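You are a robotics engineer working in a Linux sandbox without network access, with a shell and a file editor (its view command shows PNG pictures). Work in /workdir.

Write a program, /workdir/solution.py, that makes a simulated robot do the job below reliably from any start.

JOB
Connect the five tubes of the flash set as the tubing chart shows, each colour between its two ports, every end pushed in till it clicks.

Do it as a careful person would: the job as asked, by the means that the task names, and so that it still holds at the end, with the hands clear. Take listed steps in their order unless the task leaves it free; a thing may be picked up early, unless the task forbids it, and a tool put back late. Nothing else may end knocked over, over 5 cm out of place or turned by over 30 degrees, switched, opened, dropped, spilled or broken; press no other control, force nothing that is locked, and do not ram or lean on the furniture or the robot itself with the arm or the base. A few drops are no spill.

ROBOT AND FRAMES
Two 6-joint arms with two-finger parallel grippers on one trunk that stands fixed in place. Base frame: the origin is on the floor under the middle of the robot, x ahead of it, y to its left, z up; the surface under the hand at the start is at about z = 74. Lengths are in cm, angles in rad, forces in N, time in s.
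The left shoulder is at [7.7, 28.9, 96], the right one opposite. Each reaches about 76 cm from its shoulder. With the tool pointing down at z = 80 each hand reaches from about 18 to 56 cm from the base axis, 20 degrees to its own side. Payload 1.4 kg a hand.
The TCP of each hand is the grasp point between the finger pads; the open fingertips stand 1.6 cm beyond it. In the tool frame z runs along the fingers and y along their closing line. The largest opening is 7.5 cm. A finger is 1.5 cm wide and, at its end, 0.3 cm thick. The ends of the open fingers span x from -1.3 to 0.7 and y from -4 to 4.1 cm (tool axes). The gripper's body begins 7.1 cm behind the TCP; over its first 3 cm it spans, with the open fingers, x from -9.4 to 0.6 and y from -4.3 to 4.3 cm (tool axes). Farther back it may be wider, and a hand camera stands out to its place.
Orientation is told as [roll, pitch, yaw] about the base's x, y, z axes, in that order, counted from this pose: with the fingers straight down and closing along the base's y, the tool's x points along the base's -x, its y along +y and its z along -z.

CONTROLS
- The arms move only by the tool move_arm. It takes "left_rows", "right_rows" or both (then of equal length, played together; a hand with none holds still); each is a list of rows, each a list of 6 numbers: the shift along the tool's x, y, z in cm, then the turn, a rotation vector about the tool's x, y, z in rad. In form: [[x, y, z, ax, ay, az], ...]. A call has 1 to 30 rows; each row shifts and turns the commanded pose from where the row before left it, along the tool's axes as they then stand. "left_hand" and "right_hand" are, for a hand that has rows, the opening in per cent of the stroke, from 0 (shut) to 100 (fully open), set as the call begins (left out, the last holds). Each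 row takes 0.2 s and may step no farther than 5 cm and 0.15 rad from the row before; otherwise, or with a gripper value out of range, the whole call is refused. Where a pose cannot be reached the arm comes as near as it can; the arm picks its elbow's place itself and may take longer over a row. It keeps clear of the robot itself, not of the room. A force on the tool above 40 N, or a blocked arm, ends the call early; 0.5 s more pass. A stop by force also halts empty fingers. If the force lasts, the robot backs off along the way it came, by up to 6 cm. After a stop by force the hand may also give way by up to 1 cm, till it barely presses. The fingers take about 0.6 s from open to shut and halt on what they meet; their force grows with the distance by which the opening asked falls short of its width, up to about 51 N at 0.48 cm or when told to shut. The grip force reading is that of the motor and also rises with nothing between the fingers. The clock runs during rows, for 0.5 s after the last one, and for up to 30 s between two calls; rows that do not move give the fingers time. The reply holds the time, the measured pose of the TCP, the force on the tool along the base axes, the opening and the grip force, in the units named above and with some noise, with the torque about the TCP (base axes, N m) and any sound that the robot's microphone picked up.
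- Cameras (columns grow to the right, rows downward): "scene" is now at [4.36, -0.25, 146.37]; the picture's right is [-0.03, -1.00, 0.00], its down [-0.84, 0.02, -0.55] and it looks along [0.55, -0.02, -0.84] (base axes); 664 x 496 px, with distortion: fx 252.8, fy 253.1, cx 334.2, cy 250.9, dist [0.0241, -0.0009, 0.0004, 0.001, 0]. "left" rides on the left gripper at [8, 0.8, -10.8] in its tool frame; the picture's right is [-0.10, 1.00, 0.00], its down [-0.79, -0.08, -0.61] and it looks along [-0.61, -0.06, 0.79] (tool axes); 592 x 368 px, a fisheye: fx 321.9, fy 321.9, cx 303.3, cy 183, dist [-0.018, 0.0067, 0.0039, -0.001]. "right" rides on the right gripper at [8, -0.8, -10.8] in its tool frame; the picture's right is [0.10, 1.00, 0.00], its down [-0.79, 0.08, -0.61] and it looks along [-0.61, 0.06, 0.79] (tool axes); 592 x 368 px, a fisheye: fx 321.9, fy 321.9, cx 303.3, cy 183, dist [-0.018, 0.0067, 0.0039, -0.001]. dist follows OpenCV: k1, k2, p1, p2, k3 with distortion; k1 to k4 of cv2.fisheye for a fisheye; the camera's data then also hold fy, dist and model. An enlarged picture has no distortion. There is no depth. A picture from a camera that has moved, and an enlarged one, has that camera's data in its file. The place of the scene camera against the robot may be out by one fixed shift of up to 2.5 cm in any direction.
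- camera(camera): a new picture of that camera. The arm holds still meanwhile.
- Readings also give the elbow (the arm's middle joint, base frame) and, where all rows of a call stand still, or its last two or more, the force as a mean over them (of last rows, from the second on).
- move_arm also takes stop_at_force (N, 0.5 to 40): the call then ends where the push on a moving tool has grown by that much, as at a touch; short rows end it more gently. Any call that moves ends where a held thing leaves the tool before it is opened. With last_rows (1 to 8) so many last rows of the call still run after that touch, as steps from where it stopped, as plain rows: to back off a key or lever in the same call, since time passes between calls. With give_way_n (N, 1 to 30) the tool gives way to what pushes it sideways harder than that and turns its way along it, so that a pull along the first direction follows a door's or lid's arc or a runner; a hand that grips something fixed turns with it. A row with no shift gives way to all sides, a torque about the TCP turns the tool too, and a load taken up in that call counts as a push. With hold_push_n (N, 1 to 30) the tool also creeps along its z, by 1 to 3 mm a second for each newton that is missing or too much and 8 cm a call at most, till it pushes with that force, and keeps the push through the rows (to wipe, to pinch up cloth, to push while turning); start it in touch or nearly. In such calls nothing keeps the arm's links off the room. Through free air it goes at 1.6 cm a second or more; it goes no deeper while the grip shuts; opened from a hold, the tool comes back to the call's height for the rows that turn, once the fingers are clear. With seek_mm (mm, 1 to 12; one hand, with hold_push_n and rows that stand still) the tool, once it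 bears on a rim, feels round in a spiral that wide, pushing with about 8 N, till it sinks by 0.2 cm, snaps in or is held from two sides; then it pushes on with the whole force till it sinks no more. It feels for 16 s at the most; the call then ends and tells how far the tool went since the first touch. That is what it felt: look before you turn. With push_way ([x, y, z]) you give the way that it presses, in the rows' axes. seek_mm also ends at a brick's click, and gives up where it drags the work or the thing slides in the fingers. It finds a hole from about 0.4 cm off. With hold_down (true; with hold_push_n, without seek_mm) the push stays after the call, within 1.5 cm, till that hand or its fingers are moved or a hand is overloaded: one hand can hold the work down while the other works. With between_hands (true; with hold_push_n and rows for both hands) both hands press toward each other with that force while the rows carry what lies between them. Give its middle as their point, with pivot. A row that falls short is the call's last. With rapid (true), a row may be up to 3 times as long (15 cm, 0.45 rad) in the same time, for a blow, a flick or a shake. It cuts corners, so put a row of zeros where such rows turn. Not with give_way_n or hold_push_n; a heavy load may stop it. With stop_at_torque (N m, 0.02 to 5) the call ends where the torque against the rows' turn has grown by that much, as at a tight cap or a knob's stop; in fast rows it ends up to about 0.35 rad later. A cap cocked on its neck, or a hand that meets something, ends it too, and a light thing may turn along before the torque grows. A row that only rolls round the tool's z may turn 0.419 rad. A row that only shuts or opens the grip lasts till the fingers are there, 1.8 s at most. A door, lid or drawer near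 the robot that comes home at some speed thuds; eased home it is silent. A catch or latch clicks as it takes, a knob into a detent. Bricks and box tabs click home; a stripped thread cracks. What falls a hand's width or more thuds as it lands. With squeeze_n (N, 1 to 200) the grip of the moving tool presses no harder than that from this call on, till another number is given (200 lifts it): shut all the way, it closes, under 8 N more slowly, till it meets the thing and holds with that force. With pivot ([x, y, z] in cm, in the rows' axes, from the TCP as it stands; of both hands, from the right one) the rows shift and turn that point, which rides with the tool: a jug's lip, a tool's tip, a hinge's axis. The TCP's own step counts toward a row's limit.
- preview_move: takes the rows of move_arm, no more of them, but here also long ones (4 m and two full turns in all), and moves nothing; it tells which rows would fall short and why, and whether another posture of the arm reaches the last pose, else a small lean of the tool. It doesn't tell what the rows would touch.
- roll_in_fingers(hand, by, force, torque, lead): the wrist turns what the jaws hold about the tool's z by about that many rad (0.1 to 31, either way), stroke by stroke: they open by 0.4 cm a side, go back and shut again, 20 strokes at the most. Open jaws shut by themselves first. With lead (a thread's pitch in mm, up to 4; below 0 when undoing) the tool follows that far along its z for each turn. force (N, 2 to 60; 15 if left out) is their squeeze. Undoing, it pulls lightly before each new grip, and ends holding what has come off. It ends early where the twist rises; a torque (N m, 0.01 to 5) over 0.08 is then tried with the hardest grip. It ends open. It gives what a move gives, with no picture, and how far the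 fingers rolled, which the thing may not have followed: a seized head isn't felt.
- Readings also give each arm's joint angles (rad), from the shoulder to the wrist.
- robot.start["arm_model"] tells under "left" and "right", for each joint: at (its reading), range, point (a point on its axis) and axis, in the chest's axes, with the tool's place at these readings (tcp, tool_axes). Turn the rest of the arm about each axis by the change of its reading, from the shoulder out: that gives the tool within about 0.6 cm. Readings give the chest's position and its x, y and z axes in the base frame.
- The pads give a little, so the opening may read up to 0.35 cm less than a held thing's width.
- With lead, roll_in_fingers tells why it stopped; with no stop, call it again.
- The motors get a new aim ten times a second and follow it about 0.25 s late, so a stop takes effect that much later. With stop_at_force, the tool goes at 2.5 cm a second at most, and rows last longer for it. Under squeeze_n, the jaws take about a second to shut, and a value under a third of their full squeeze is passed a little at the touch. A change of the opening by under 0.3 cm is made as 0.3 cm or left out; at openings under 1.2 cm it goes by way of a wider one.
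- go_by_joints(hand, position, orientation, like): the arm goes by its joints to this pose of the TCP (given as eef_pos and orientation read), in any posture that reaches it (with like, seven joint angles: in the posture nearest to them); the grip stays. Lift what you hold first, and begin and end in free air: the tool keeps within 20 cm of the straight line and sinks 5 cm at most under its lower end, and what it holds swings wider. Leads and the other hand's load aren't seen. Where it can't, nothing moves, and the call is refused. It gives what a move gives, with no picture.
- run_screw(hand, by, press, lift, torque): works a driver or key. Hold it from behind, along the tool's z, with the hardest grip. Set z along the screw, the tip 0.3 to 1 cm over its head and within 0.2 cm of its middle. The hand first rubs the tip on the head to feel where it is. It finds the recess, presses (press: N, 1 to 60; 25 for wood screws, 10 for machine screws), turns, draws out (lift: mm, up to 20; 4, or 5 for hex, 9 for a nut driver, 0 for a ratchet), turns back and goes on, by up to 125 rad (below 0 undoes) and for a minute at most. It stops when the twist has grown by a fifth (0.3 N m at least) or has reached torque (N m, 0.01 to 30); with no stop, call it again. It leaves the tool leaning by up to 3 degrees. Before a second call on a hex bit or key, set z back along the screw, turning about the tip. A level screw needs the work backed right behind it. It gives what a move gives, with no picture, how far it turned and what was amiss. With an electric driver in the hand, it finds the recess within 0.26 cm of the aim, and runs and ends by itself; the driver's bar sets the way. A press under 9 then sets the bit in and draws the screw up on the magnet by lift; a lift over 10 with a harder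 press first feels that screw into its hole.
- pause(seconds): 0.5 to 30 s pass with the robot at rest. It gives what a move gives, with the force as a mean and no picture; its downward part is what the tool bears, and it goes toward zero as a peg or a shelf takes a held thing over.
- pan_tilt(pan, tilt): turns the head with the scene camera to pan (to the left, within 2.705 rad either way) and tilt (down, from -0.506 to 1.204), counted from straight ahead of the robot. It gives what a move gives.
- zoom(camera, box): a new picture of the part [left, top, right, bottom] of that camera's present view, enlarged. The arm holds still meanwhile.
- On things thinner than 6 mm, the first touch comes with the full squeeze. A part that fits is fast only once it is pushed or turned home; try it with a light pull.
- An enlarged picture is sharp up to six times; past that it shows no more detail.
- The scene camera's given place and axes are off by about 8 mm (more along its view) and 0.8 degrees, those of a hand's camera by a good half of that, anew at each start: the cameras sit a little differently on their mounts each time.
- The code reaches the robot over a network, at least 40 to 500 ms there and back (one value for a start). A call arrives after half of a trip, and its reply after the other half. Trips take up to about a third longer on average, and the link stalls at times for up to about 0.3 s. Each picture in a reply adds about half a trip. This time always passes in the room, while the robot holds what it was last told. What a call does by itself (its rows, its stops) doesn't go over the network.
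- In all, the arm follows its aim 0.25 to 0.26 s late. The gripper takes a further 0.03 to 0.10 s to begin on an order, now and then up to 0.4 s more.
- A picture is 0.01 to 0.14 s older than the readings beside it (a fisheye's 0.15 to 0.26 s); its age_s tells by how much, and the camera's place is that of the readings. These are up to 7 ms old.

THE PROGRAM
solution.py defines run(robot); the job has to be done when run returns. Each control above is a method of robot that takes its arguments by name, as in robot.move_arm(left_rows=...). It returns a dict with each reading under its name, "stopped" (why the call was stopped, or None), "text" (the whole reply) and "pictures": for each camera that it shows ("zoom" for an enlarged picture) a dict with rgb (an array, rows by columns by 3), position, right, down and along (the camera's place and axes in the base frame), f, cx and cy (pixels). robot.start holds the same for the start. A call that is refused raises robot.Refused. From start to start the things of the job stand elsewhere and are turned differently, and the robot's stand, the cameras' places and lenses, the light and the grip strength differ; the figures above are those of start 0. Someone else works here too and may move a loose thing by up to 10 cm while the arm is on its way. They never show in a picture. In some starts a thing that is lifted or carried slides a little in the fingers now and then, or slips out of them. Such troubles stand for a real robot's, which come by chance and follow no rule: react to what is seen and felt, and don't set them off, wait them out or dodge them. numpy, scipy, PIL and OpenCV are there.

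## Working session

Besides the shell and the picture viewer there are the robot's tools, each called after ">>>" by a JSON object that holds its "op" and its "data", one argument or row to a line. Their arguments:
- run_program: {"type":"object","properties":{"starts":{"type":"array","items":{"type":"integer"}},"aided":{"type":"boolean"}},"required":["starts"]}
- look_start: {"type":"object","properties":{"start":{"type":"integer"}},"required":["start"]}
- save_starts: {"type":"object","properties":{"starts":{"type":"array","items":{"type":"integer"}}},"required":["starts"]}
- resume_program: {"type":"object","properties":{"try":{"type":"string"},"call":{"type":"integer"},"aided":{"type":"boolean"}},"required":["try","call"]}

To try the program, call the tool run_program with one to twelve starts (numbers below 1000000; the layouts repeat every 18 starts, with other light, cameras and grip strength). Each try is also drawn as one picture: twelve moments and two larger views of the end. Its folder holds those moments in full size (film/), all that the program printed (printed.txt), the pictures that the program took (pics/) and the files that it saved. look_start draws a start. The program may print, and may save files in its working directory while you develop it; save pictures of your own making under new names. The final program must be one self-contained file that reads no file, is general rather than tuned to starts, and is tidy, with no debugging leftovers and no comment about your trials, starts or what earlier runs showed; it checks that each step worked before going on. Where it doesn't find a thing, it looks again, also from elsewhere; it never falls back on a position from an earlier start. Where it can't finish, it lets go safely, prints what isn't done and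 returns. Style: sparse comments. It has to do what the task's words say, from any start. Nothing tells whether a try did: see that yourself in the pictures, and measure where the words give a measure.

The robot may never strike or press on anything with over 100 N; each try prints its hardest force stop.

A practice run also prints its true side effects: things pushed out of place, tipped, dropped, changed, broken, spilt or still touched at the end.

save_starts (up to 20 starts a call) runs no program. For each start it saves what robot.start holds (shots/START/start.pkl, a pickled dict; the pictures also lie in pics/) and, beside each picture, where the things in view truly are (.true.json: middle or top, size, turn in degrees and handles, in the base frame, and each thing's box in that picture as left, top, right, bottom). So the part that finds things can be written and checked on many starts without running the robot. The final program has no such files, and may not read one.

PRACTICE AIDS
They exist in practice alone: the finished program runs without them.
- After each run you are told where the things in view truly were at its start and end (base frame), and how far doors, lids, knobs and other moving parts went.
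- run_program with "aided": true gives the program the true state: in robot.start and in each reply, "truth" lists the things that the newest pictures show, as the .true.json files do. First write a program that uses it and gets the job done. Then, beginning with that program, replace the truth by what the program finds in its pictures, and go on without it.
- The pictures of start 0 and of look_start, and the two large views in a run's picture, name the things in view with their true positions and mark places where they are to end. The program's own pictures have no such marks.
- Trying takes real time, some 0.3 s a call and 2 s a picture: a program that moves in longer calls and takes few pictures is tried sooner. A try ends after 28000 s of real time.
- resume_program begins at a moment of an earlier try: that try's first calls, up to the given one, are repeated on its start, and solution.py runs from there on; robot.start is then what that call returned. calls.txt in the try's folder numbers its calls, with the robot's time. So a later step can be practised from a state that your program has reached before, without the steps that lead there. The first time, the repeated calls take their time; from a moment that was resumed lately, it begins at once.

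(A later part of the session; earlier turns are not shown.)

View /workdir/tmp/m.png

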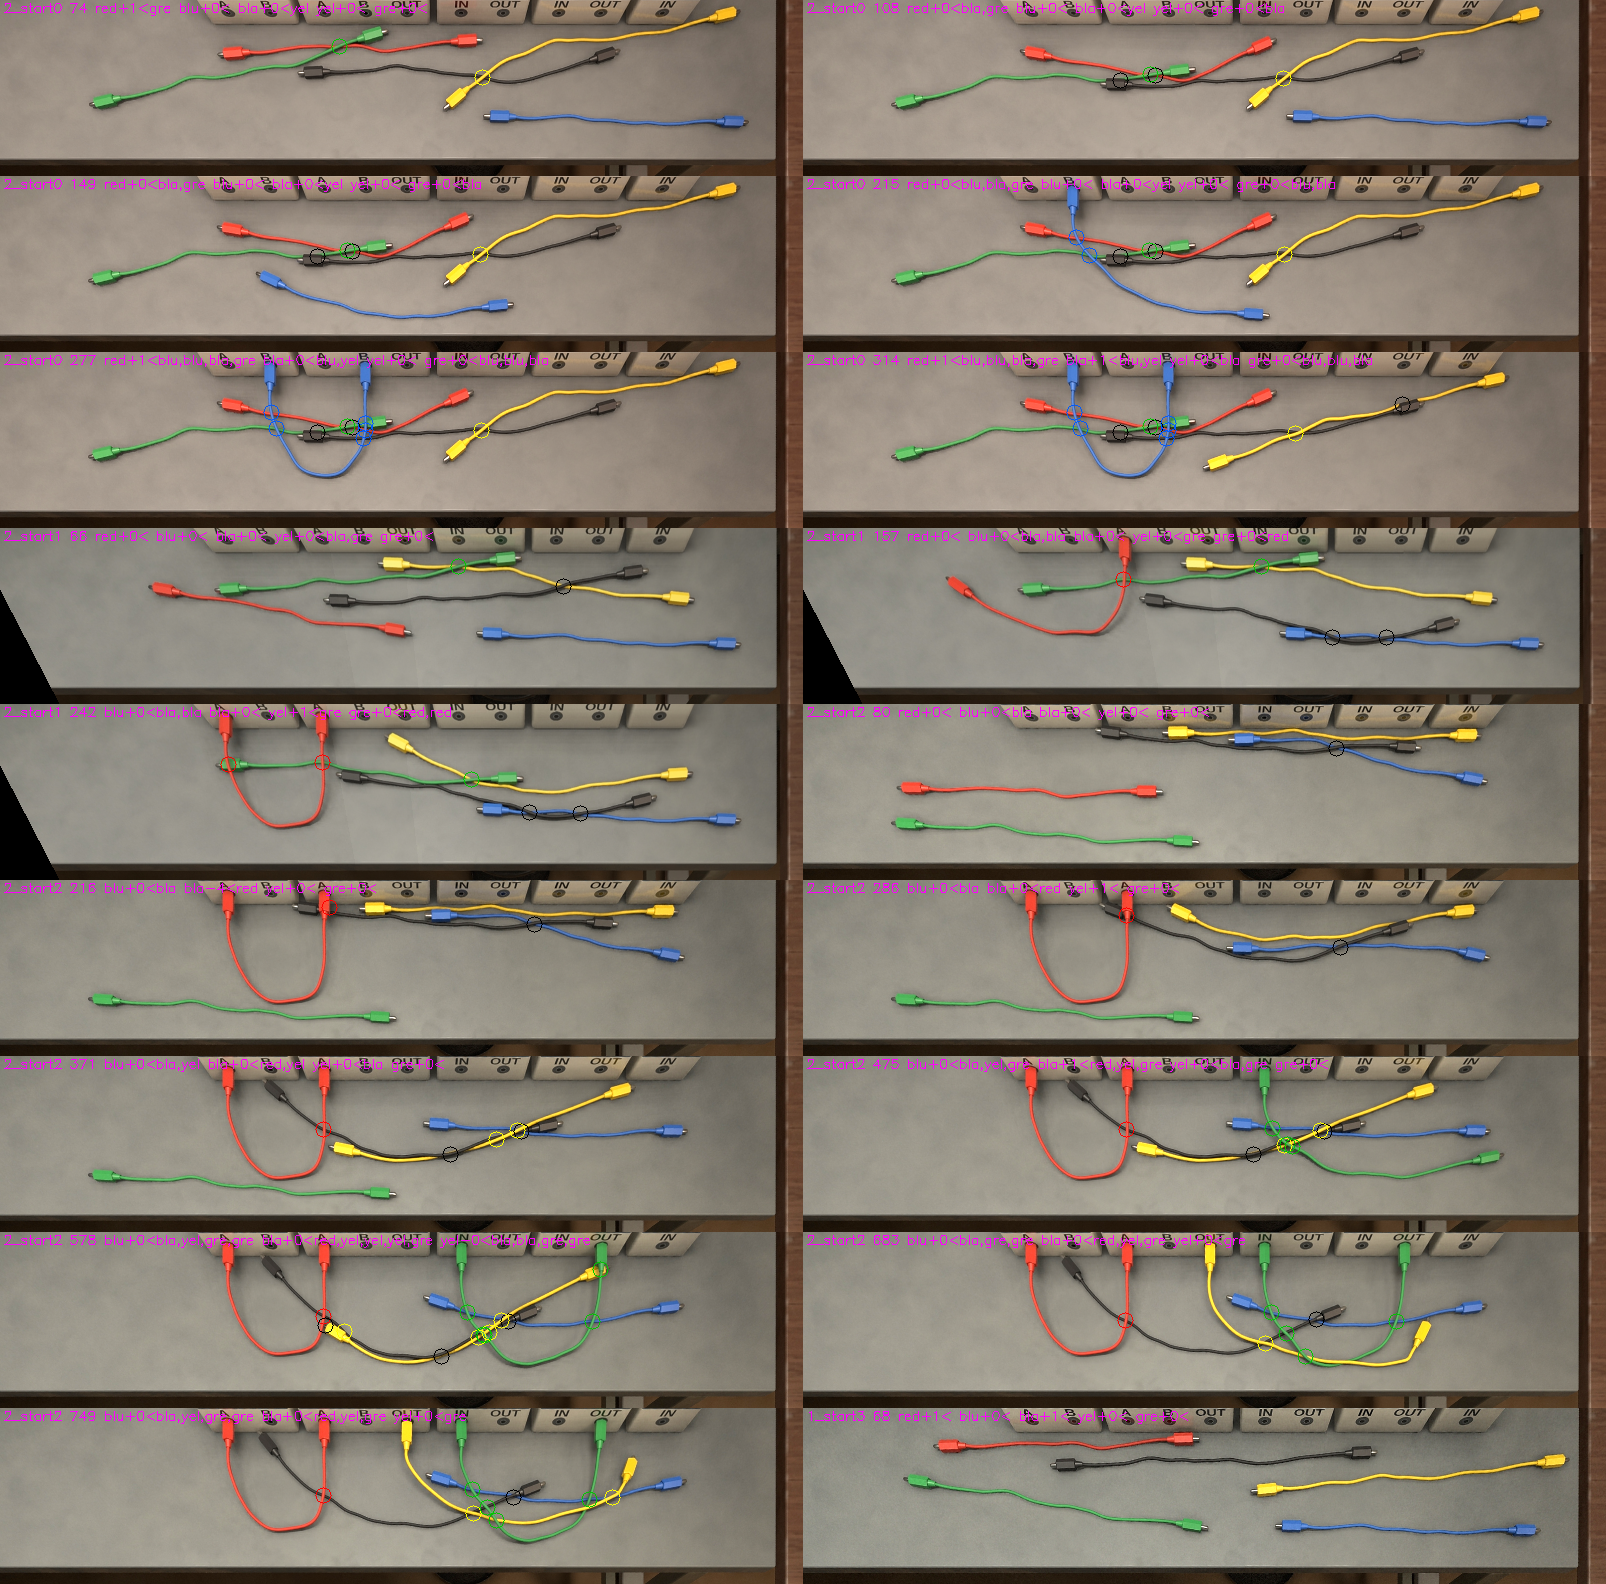

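```bash
cd /workdir; ls; wc -l core.py scene.py job.py dev.py; cat core.py
```

```text
__pycache__
base.py
core.py
dev.py
exp8.py
exp9.py
hs.py
job.py
lg.py
mont.py
panel.py
pics
pv.py
runs
scene.py
shots
show.py
solution.py
start0
t1.py
t10.py
t11.py
t12.py
t13.py
t14.py
t15.py
t16.py
t17.py
t18.py
t19.py
t2.py
t20.py
t21.py
t22.py
t23.py
t24.py
t25.py
t26.py
t27.py
t28.py
t29.py
t3.py
t30.py
t4.py
t5.py
t6.py
t7.py
t8.py
t9.py
tmp
  603 core.py
  337 scene.py
  615 job.py
   36 dev.py
 1591 total
import cv2
import numpy as np
from scipy import ndimage
from scipy.optimize import least_squares
from scipy.spatial import cKDTree
from scipy.spatial.transform import Rotation

# Lengths are in cm. The set's frame: x into its front, y to the left from
# the port SOLVENTS A, z up from the bench.
PORTS = {"SOLVENTS A": 0.0, "SOLVENTS B": -5.6, "PUMP A": -12.8, "PUMP B": -18.3,
         "PUMP OUT": -23.8, "DETECTOR IN": -31.0, "DETECTOR OUT": -36.6,
         "COLUMN IN": -44.0, "COLUMN OUT": -49.6, "COLLECT IN": -57.8}
PORT_Y = np.array(list(PORTS.values()))
MODULES = [(3.2, -8.8), (-9.8, -26.8), (-27.8, -39.8), (-40.8, -52.8), (-53.8, -61.8)]
PORT_Z, RING, BAND, SET_TOP = 2.6, 0.835, (5.2, 6.6), 7.1
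BENCH_Z, CLEAR = 74.0, 8.5

HANDS = ("left", "right")
JOINTS = [0, 1, 3, 4, 5, 6]
DOWN = np.diag([-1.0, 1.0, -1.0])
X, Y, Z = np.eye(3)
STROKE = 7.5
TIP = np.array([0.6, 0.0, 1.6])
TIP_HALF = 0.13
STILL = [0.0] * 6
STIFFNESS = 100 * np.array([200, 250, 250, 13.6, 11, 11])  # N cm per rad
PARKED = np.array([-1.1, 0.15, 1.6, 1.39, 1.57, 0.0])
ELBOW_LEAST, BODY_FRONT = 0.55, 20.5


def vec(*v):
    return np.array(v, float)


def rot(v):
    return cv2.Rodrigues(np.asarray(v, float))[0]


def rotvec(R):
    return Rotation.from_matrix(R).as_rotvec()


def unit(v):
    return v / np.linalg.norm(v, axis=-1, keepdims=True)


def skew(v):
    return np.array([[0, -v[2], v[1]], [v[2], 0, -v[0]], [-v[1], v[0], 0]])


def wrap(a):
    return (a + np.pi) % (2 * np.pi) - np.pi


def stack(*parts):
    return np.stack(np.broadcast_arrays(*parts), -1).astype(float)


def flat(points):
    """Points seen from above, as x + i * y."""
    return points[..., 0] + 1j * points[..., 1]


def upright(spots, z):
    return stack(np.real(spots), np.imag(spots), z)


def towards(yaw):
    return np.exp(1j * yaw)


def heading(yaw):
    return stack(np.cos(yaw), np.sin(yaw), 0)


def attitude(yaw, tilt, lean=0.0):
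    """Fingers down, swung forward by tilt, leaning about the heading, turned to yaw."""
    angles = stack(yaw, lean, -tilt)
    return Rotation.from_euler("ZXY", angles.reshape(-1, 3)).as_matrix().reshape(*angles.shape, 3) @ DOWN


class View:
    """A picture with its camera's pose (R, t) in some frame."""

    def __init__(self, pic):
        self.rgb = np.asarray(pic["rgb"])
        self.R = Rotation.from_matrix(np.array([pic["right"], pic["down"], pic["along"]]).T).as_matrix()
        self.t = np.array(pic["position"], float)
        self.f = vec(pic["f"], pic.get("fy", pic["f"]))
        self.c = vec(pic["cx"], pic["cy"])
        self.model, self.dist = pic.get("model"), pic.get("dist")

    def at(self, R, t):
        other = object.__new__(View)
        other.__dict__.update(self.__dict__, R=R, t=t)
        return other

    def project(self, points):
        p = (np.asarray(points, float) - self.t) @ self.R
        k = self.dist
        if self.model == "fisheye":
            r = np.hypot(p[..., 0], p[..., 1]) + 1e-9
            a = np.arctan2(r, p[..., 2])
            scale = a * (1 + k[0] * a**2 + k[1] * a**4 + k[2] * a**6 + k[3] * a**8) / r
        else:
            scale = 1 / np.maximum(p[..., 2], 1e-3)
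            if self.model:
                r2 = np.minimum((p[..., 0]**2 + p[..., 1]**2) * scale**2, 9)
                scale = scale * (1 + k[0] * r2 + k[1] * r2**2)
        return p[..., :2] * scale[..., None] * self.f + self.c

    def rays(self, uv):
        xy = (np.asarray(uv, float) - self.c) / self.f
        return unit(np.concatenate([xy, np.ones_like(xy[..., :1])], -1)) @ self.R.T

    def box(self, points):
        uv = self.project(points)
        size = self.rgb.shape[1::-1]
        lo, hi = np.clip(uv.min(0), 0, size), np.clip(uv.max(0), 0, size)
        return [int(v) for v in (*lo, *np.ceil(hi))]

    def read(self, image, points):
        return sample(image, self.project(points))

    def brightness(self):
        return np.log(cv2.GaussianBlur(self.rgb[..., :2].astype(np.float32).mean(2), (0, 0), 0.8) + 12)


def sample(image, uv):
    uv = np.clip(uv, -9, 9999).astype(np.float32)
    return cv2.remap(image, uv[..., 0], uv[..., 1], cv2.INTER_LINEAR, borderValue=(np.nan,) * 4)


def peaks(score, size, least):
    return np.argwhere((score == cv2.dilate(score, np.ones((size, size)))) & (score > least))


# ---- the set's front as a landmark ----

def front_edges():
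    points, normals = [], []
    for y in PORT_Y:
        for a in np.arange(20) * np.pi / 10:
            n = vec(0, np.cos(a), np.sin(a))
            if n[2] < 0.9:
                points.append(vec(0, y, PORT_Z) + RING * n)
                normals.append(n)
    for left, right in MODULES:
        for y in np.arange(left - 0.6, right + 0.5, -0.5):
            points += [vec(0, y, BAND[0]), vec(0, y, BAND[1])]
            normals += [-Z, Z]
    return np.array(points), np.array(normals)


EDGE_POINTS, EDGE_NORMALS = front_edges()


def on_front(rays, R, t):
    d = rays @ R.T
    return t - d * (t[0] / d[:, 0])[:, None]


def find_rings(view, y_range, z_range, s=8):
    """Dark rings on the plane x = 0, as (y, z, score)."""
    ys, zs = np.arange(*y_range, 1 / s), np.arange(*z_range, 1 / s)
    y, z = np.meshgrid(ys, zs)
    face = view.read(view.brightness(), stack(0, y, z))
    seen = np.isfinite(face)
    dz, dy = np.mgrid[-12:13, -12:13] / s
    r = np.hypot(dy, dz)
    ring = np.clip((r - RING) * s + 0.5, 0, 1).astype(np.float32)
    mask = ((r < 1.35) & (r > 0.4) & (dz < 1.05)).astype(np.float32)
    score = cv2.matchTemplate(np.nan_to_num(face), ring, cv2.TM_CCOEFF_NORMED, mask=mask)
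    score = np.nan_to_num(score, posinf=0, neginf=0)
    score[(cv2.erode(seen.astype(np.uint8), np.ones((21, 21)))[12:-12, 12:-12] == 0) | (score > 1)] = 0
    i, j = peaks(score, 9, 0.7).T
    return np.c_[ys[j + 12], zs[i + 12], score[i, j]]


def match_rings(rings, reach):
    """Pairs (port, ring) of the row of ports that fits the rings best."""
    best, pairs = 0, np.zeros((0, 2), int)
    scale, slope = [a.ravel() for a in np.meshgrid(np.arange(0.88, 1.125, 0.01), np.arange(-0.12, 0.125, 0.015))]
    for ring in rings:
        for y in PORT_Y:
            shift = np.linalg.norm(ring[:2] - [y, PORT_Z])
            if shift > reach:
                continue
            row = ring[:2] + np.stack([np.outer(scale, PORT_Y - y), np.outer(slope, PORT_Y - y)], -1)
            dist = np.linalg.norm(row[:, :, None] - rings[:, :2], axis=-1)
            near, which = dist.min(2), dist.argmin(2)
            value = (rings[which, 2] * np.clip(1 - near / 0.6, 0, 1)).sum(1) - 0.3 * shift / reach
            k = value.argmax()
            if value[k] > best:
                best, pairs = value[k], np.c_[np.arange(len(PORT_Y)), which[k]][near[k] < 0.6]
    return pairs


def pose_from_rings(view, rings, pairs, spread):
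    rays = (np.c_[np.zeros(len(pairs)), rings[pairs[:, 1], :2]] - view.t) @ view.R
    ports = np.c_[PORT_Y[pairs[:, 0]], np.full(len(pairs), PORT_Z)]

    def misfit(x):
        hit = on_front(rays, rot(x[3:]) @ view.R, view.t + x[:3])
        return np.r_[(hit[:, 1:] - ports).ravel() / 0.08, x / np.repeat(spread, 3)]

    x = least_squares(misfit, np.zeros(6)).x
    return view.at(rot(x[3:]) @ view.R, view.t + x[:3])


def fit_front(views, prior, spread, ranges=(0.5, 0.3, 0.15, 0.1)):
    """Camera pose from the edges of rings and bands in views that share it.

    Gives R, t, the information that the edges hold, and how many of them fit."""
    R, t = views[0].R, views[0].t
    images = [v.brightness() for v in views]
    for reach in ranges:
        steps = np.linspace(-reach - 0.06, reach + 0.06, 41)
        step = steps[1] - steps[0]
        w = max(1, round(0.06 / step))
        found = []
        for view, image in zip(views, images):
            profile = view.at(R, t).read(image, EDGE_POINTS[:, None] + steps[:, None] * EDGE_NORMALS[:, None])
            rise = np.nan_to_num(profile[:, 2 * w:] - profile[:, :-2 * w])
            i, j = np.arange(len(rise)), rise.argmax(1)
            good = (rise[i, j] > 0.12) & (j > 0) & (j < rise.shape[1] - 1) & np.isfinite(profile).all(1)
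            j = np.clip(j, 1, rise.shape[1] - 2)
            a, b, c = rise[i, j - 1], rise[i, j], rise[i, j + 1]
            offset = steps[j + w] + step * 0.5 * (a - c) / np.minimum(a - 2 * b + c, -1e-6)
            found.append(np.c_[i, offset][good])
        index, offset = np.vstack(found).T
        if len(index) < 12:
            return R, t, np.zeros((6, 6)), 0
        points, normals = EDGE_POINTS[index.astype(int)], EDGE_NORMALS[index.astype(int)]
        rays = (points + offset[:, None] * normals - t) @ R

        def miss(x):
            return ((on_front(rays, rot(x[3:]) @ R, t + x[:3]) - points) * normals).sum(1)

        def misfit(x):
            e = miss(x) / (reach / 3)
            away = np.r_[t + x[:3] - prior.t, rotvec(rot(x[3:]) @ R @ prior.R.T)]
            return np.r_[np.sign(e) * np.sqrt(np.log1p(e * e)), away / np.repeat(spread, 3)]

        x = least_squares(misfit, np.zeros(6)).x
        fits = np.abs(miss(x)) < 0.04
        slope = np.array([(miss(x + d) - miss(x))[fits] / 1e-4 for d in 1e-4 * np.eye(6)])
        R, t = rot(x[3:]) @ R, t + x[:3]
    return R, t, slope @ slope.T / 0.04**2, int(fits.sum())


def sight_front(view, reach, spread):
    """fit_front for one view whose pose may be out by reach at the front."""
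    rings = find_rings(view, (-68, 10), (-5, 11))
    pairs = match_rings(rings, reach)
    if not len(pairs):
        return view.R, view.t, np.zeros((6, 6)), 0
    return fit_front([pose_from_rings(view, rings, pairs, spread)], view, spread)


def find_fingertips(views, gap):
    """Shift of the hand camera on its mount, from views given in the tool's frame."""
    view = views[0]
    backlit = np.sort([v.rgb.astype(np.float32).max(2) for v in views], 0)[-2]
    rays, tips = [], []
    for side in (-1, 1):
        tip = TIP + side * (gap / 2 + TIP_HALF) * Y
        half = 1.5 * view.f[0] / np.linalg.norm(tip - view.t)
        steps = np.arange(-half, half, 0.25)
        uv = view.project(tip) + np.stack(np.meshgrid(steps, steps), -1)
        patch = sample(backlit, uv)
        dark, bright = np.percentile(patch, [3, 60])
        labels, _ = ndimage.label(ndimage.binary_opening(patch < dark + 0.4 * (bright - dark), iterations=2))
        finger = labels == np.bincount(labels[labels > 0]).argmax()
        point = uv[finger]
        rays.append(view.rays(point[point[:, 1] < point[:, 1].min() + half * 0.05].mean(0)))
        tips.append(tip)
    across = [np.eye(3) - np.outer(r, r) for r in rays]
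    return np.linalg.solve(sum(across), sum(a @ p for a, p in zip(across, tips))) - view.t


# ---- arms ----

class Chain:
    """Kinematics of one arm in the base frame."""

    def __init__(self, start, hand):
        model, chest = start["arm_model"][hand], np.array(start["chest position"])
        self.at = np.array(model["at"])[JOINTS]
        self.low, self.high = np.array(model["range"])[JOINTS].T
        self.low[2] = ELBOW_LEAST
        self.points = np.array(model["point"])[JOINTS] + chest
        self.axes = unit(np.array(model["axis"])[JOINTS])
        self.tcp = np.array(model["tcp"]) + chest
        self.tool = Rotation.from_matrix(np.array(model["tool_axes"]).T).as_matrix()
        self.bearing = np.arctan2(-self.axes[1, 0], self.axes[1, 1])
        wrist = self.points[5] + self.axes[5] * ((self.points[4] - self.points[5]) @ self.axes[5])
        self.wrist = (wrist - self.tcp) @ self.tool
        self.links = [self.in_plane(v, self.bearing) for v in np.diff([*self.points[:4], wrist], axis=0)]
        self.senses = np.sign([self.axes[0, 2], 1, 1, 1, self.axes[4] @ heading(self.bearing),
                               self.axes[5] @ self.tool[:, 2]])

    def forward(self, q):
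        R, t = np.eye(3), np.zeros(3)
        points, axes = np.empty((6, 3)), np.empty((6, 3))
        for i in range(6):
            points[i], axes[i] = R @ self.points[i] + t, R @ self.axes[i]
            R = R @ rot(self.axes[i] * (q[i] - self.at[i]))
            t = points[i] - R @ self.points[i]
        return R @ self.tcp + t, R @ self.tool, points, axes

    @staticmethod
    def in_plane(v, bearing):
        """A vector as reach + i * height, in the upright plane of the arm."""
        return (v * heading(bearing)).sum(-1) + 1j * v[..., 2]

    def inverse(self, p, R):
        """The joint angles for poses, with the elbow up; it is straight for a pose too far away."""
        wrist, along = p + R @ self.wrist - self.points[0], R[..., 2]
        bearing = np.arctan2(wrist[..., 1], wrist[..., 0])
        shoulder, upper, fore, link = self.links
        pitch = np.angle(link / self.in_plane(along, bearing))
        span = self.in_plane(wrist, bearing) - shoulder - link * towards(-pitch)
        rise = np.arccos(np.clip((abs(upper)**2 + abs(span)**2 - abs(fore)**2) / (2 * abs(upper * span)), -1, 1))
        elbow = abs(upper) * towards(np.angle(span) + rise)
        first, second = np.angle(upper / elbow), np.angle(fore / (span - elbow))
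        across = heading(bearing + np.pi / 2)
        hinge = (np.cross(along, across)[..., None] * R).sum(-2)
        roll = np.angle(flat(heading(self.bearing) @ self.tool) / flat(hinge))
        swivel = np.arcsin((along * across).sum(-1)) - np.arcsin(self.tool[:, 2] @ heading(self.bearing + np.pi / 2))
        change = stack(bearing - self.bearing, first, second - first, pitch - second, swivel, roll)
        return wrap(self.at + self.senses * change)

    def weight(self, q):
        """Rough gravity torques (N m), by which the joints sag."""
        _, R, points, axes = self.forward(q)
        centres = [points[1], points[1:3].mean(0), points[2:4].mean(0), points[4], points[5], points[5] + 3 * R[:, 2]]
        moments = vec(0, 1.2, 1.0, 0.35, 0.35, 0.6)[:, None] * 0.0981
        return np.array([np.cross((moments * (centres - points[i]))[i:].sum(0), -Z) @ axes[i] for i in range(6)])


class Calibration:
    """Where the set stands, and how each arm's true pose differs from its readings.

    x: the set's origin and yaw; then for each hand its joints' offsets, their sag
    under load, and a small shift and turn of the hand itself."""

    ARM_SPREAD = np.r_[[0.02, 0.02, 0.02, 0.04, 0.03, 0.03], [1e-5, 0.002, 0.002, 0.012, 0.012, 1e-5],
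                       [0.1] * 3, [0.006] * 3]

    def __init__(self, chains, origin, yaw):
        self.chains, self.sightings = chains, []
        self.prior = np.r_[origin[:2], BENCH_Z, yaw, np.zeros(36)]
        self.spread = np.r_[2.0, 2.0, 0.4, 0.015, self.ARM_SPREAD, self.ARM_SPREAD]
        self.x = self.prior.copy()

    @staticmethod
    def part(hand):
        return slice(4, 22) if hand == "left" else slice(22, 40)

    def true_pose(self, hand, p, R, q):
        """The hand's pose in the set's frame, from its readings."""
        chain, x = self.chains[hand], self.x[self.part(hand)]
        p0, R0 = chain.forward(q)[:2]
        p1, R1 = chain.forward(q + x[:6] + x[6:12] * chain.weight(q))[:2]
        p, R = p1 + R1 @ R0.T @ (p - p0), R1 @ R0.T @ R
        back = rot(-self.x[3] * Z)
        return back @ (p + R @ x[12:15] - self.x[:3]), back @ R @ rot(x[15:])

    def sightings_of(self, hand):
        return [sighting for sighting in self.sightings if sighting[0] == hand]

    def in_base(self, p, R):
        turn = rot(self.x[3] * Z)
        return p @ turn.T + self.x[:3], turn @ R

    def add(self, hand, reading, mount, R, t, information):
        loose = np.diag(np.repeat([0.07, 0.003], 3)**2)
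        weight = information @ np.linalg.inv(np.eye(6) + loose @ information)
        self.sightings.append((hand, reading, mount, R, t, weight))
        for _ in range(3):
            normal, pull = np.diag(self.spread**-2), (self.prior - self.x) / self.spread**2
            for sighting in self.sightings:
                error, jac, weight = self.linearise(*sighting)
                trust = 1 / max(1, np.sqrt(abs(error @ weight @ error)) / 5)
                normal += trust * jac.T @ weight @ jac
                pull += trust * jac.T @ weight @ error
            self.x += np.linalg.solve(normal, pull)

    def linearise(self, hand, reading, mount, R, t, weight):
        p, turned = self.true_pose(hand, *reading)
        camera = p + turned @ mount[1]
        back = rot(-self.x[3] * Z)
        _, _, points, axes = self.chains[hand].forward(reading[2])
        points, axes = (points - self.x[:3]) @ back.T, axes @ back.T
        joints = np.vstack([np.cross(axes, camera - points).T, axes.T])
        jac = np.zeros((6, 40))
        jac[:3, :3], jac[:, 3] = -back, -np.r_[np.cross(Z, camera), Z]
        jac[:, self.part(hand)] = np.c_[joints, joints * self.chains[hand].weight(reading[2]),
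                                        np.vstack([turned, np.zeros((3, 3))]),
                                        np.vstack([skew(p - camera) @ turned, turned])]
        return np.r_[t - camera, rotvec(R @ (turned @ mount[0]).T)], jac, weight


def rows_between(p0, R0, p1, R1, step, turn):
    spin = rotvec(R0.T @ R1)
    n = int(max(1, np.ceil(np.linalg.norm(p1 - p0) / step), np.ceil(np.linalg.norm(spin) / turn)))
    return [np.r_[(R0 @ rot(spin * i / n)).T @ (p1 - p0) / n, spin / n].tolist() for i in range(n)]


def frame(pose):
    """The TCP's place and axes for a pose: the fingertips' x, y, z, then yaw, tilt, lean."""
    R = attitude(pose[..., 3], pose[..., 4], pose[..., 5])
    return pose[..., :3] - R @ TIP, R


def raised(pose, z):
    return np.where(np.arange(6) == 2, z, pose)


class Halted(Exception):
    """A step did not go as planned."""


class Arm:
    def __init__(self, rig, hand):
        self.rig, self.hand = rig, hand
        self.side = 1 if hand == "left" else -1
        self.chain = Chain(rig.state, hand)
        self.aim = self.reading()[:2]
        self.goal = None
        self.fisheye = self.in_tool(rig.state["pictures"][hand])
        self.shift = np.zeros(3)

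    def sense(self, name):
        return np.array(self.rig.state[f"{self.hand}_{name}"], float)

    def reading(self):
        R = Rotation.from_euler("xyz", self.sense("orientation")).as_matrix() @ DOWN
        return self.sense("eef_pos"), R, self.sense("joint angles")[JOINTS]

    def frame(self):
        return self.rig.calibration.true_pose(self.hand, *self.reading())

    def pose(self):
        p, R = self.frame()
        back, lean, yaw = Rotation.from_matrix(R @ DOWN).as_euler("yxz")
        return np.r_[p + R @ TIP, yaw, -back, lean]

    def tip(self):
        return self.pose()[:3]

    def in_tool(self, picture):
        view, (p, R, _) = View(picture), self.reading()
        return view.at(R.T @ view.R, R.T @ (view.t - p))

    def mount(self):
        return self.fisheye.R, self.fisheye.t + self.shift

    def look(self, box):
        """An enlarged picture, with its camera in the hand's frame."""
        return View(self.rig.zoom(self.hand, box)).at(*self.mount())

    def look_at(self, point, half):
        corners = point + half * (np.array([[-1, -1, 0], [-1, 1, 0], [1, -1, 0], [1, 1, 0]]) @ self.fisheye.R.T)
        return self.look(self.fisheye.at(*self.mount()).box(corners))

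    def in_set(self, view):
        p, R = self.frame()
        return view.at(R @ view.R, p + R @ view.t)

    def reaches(self, pose, margin=0.07):
        calibration = self.rig.calibration
        p, R = calibration.in_base(*frame(pose))
        q = self.chain.inverse(p, R) - calibration.x[calibration.part(self.hand)][:6]
        return ((np.minimum(q - self.chain.low, self.chain.high - q).min(-1) > margin)
                & ((p + R @ self.fisheye.t)[..., 0] > BODY_FRONT))

    def solve(self, pose):
        """The reading at which the hand truly has this pose."""
        calibration = self.rig.calibration
        p, R = want_p, want_R = calibration.in_base(*frame(pose))
        for _ in range(3):
            got_p, got_R = calibration.in_base(*calibration.true_pose(self.hand, p, R, self.chain.inverse(p, R)))
            p, R = p + want_p - got_p, want_R @ got_R.T @ R
        return p, R

    def play(self, rows, gap=None, **options):
        if gap is not None:
            options[f"{self.hand}_hand"] = float(np.clip(100 * gap / STROKE, 0, 100))
        for i in range(0, len(rows), 30):
            reply = self.rig.call("move_arm", **{f"{self.hand}_rows": rows[i:i + 30]}, **options)
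            trouble = reply["stopped"] or next((key for key in reply if "out of reach" in key), None)
            if trouble:
                self.aim = self.reading()[:2]
                self.goal = None if self.goal is None else self.pose()
                raise Halted(trouble)

    def drive(self, aims, step=4.0, turn=0.13, rest=0, **options):
        """Through poses given as readings."""
        rows = []
        for aim in aims:
            rows += rows_between(*self.aim, *aim, step, turn)
            self.aim = aim
        self.play(rows + [STILL] * rest, **options)

    def move(self, *poses, **options):
        """Through true poses of the set's frame."""
        aims = []
        for pose in poses:
            legs = 1 + int(np.abs(pose - self.goal)[3:].max() / 0.6)
            aims += [self.solve(between) for between in np.linspace(self.goal, pose, legs + 1)[1:]]
            self.goal = pose
        self.drive(aims, **options)

    def swing(self, end):
        """Aims that lead to these joint angles: the arm draws in high, turns, and reaches out again."""
        start = self.chain.inverse(*self.aim)
        drawn = [np.r_[q[0], PARKED[1:3], np.clip(q[1:4].sum() - PARKED[1:3].sum(), 1.0, 1.4), q[4:]]
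                 for q in (start, end)]
        aims = []
        for a, b in zip([start, *drawn], [*drawn, end]):
            steps = int(max(np.abs(b - a).max(), np.abs(b - a)[[0, 4, 5]].sum() / 1.2) / 0.12 + 0.9)
            aims += [self.chain.forward(q)[:2] for q in np.linspace(a, b, steps + 1)[1:]]
        return aims

    def reach_out(self, pose, gap):
        above = self.solve(raised(pose, max(pose[2], CLEAR)))
        self.goal = pose
        self.drive([*self.swing(self.chain.inverse(*above)), self.solve(pose)], 4.9, 0.148, rest=2, gap=gap)

    def park(self):
        if self.goal is not None and self.tip()[2] < CLEAR:
            self.move(np.r_[self.tip()[:2], CLEAR, self.goal[3:]], step=2.5)
        self.drive(self.swing(PARKED), 4.9, 0.148, rest=1)
        self.goal = None

    def nudge(self, shift, turn=np.eye(3), **options):
        """A small step from the present aim, along the set's axes."""
        axes = rot(self.rig.calibration.x[3] * Z)
        self.drive([(self.aim[0] + axes @ shift, axes @ turn @ axes.T @ self.aim[1])], **options)

    def settle(self, within=0.07, tries=3):
        """Works off what the soft joints leave undone."""
        p, R = frame(self.goal)
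        for _ in range(tries):
            here, turned = self.frame()
            if np.linalg.norm(p - here) < within and np.linalg.norm(rotvec(R @ turned.T)) < 0.02:
                break
            self.nudge(0.8 * np.clip(p - here, -1.5, 1.5), R @ turned.T, rest=1)
            if np.linalg.norm(self.sense("contact_force")) > 20:
                raise Halted("the hand is caught on something")

    def touch_down(self):
        """Lowers the fingertips until they bear lightly on something; gives their height."""
        self.nudge((0.85 - self.tip()[2]) * Z, step=0.4, rest=2, stop_at_force=22)
        idle = min(self.sense("mean force")[2], 5)
        aside = 0.6 * (self.goal[:3] - self.tip()) * (1, 1, 0)
        for _ in range(8):
            height = self.tip()[2]
            self.nudge(aside - 0.22 * Z, rest=2)
            short, aside = 0.22 - (height - self.tip()[2]), 0 * aside
            if self.sense("mean force")[2] > idle + (2.5 if short > 0.11 else 8):
                break
        return self.tip()[2]

    def grip(self, gap):
        self.play([STILL] * 4, gap=gap)
        return float(self.sense("finger_gap"))

    def press(self, aim, point, force):
        """Aims past a pose by as much as the joints yield when that point of the tool exerts the force."""
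        q = self.reading()[2]
        p, R, points, axes = self.chain.forward(q)
        bent_p, bent_R = self.chain.forward(q + np.cross(axes, p + R @ point - points) @ force / STIFFNESS)[:2]
        self.drive([(aim[0] + bent_p - p, bent_R @ R.T @ aim[1])], step=0.5, rest=2)


class Rig:
    def __init__(self, robot):
        self.robot, self.state = robot, robot.start
        self.arms = [Arm(self, hand) for hand in HANDS]
        self.calibration = None
        self.sounds = []

    def call(self, name, **arguments):
        try:
            reply = getattr(self.robot, name)(**arguments)
        except self.robot.Refused as refusal:
            for arm in self.arms:
                arm.aim = arm.reading()[:2]
            raise Halted(f"{name} was refused: {refusal}") from refusal
        if "left_eef_pos" in reply:
            self.state = reply
        if reply.get("heard"):
            self.sounds.append(str(reply["heard"]))
        return reply

    def heard(self, *words):
        return any(word in sound for word in words for sound in self.sounds)

    def zoom(self, camera, box):
        return self.call("zoom", camera=camera, box=box)["pictures"]["zoom"]
```

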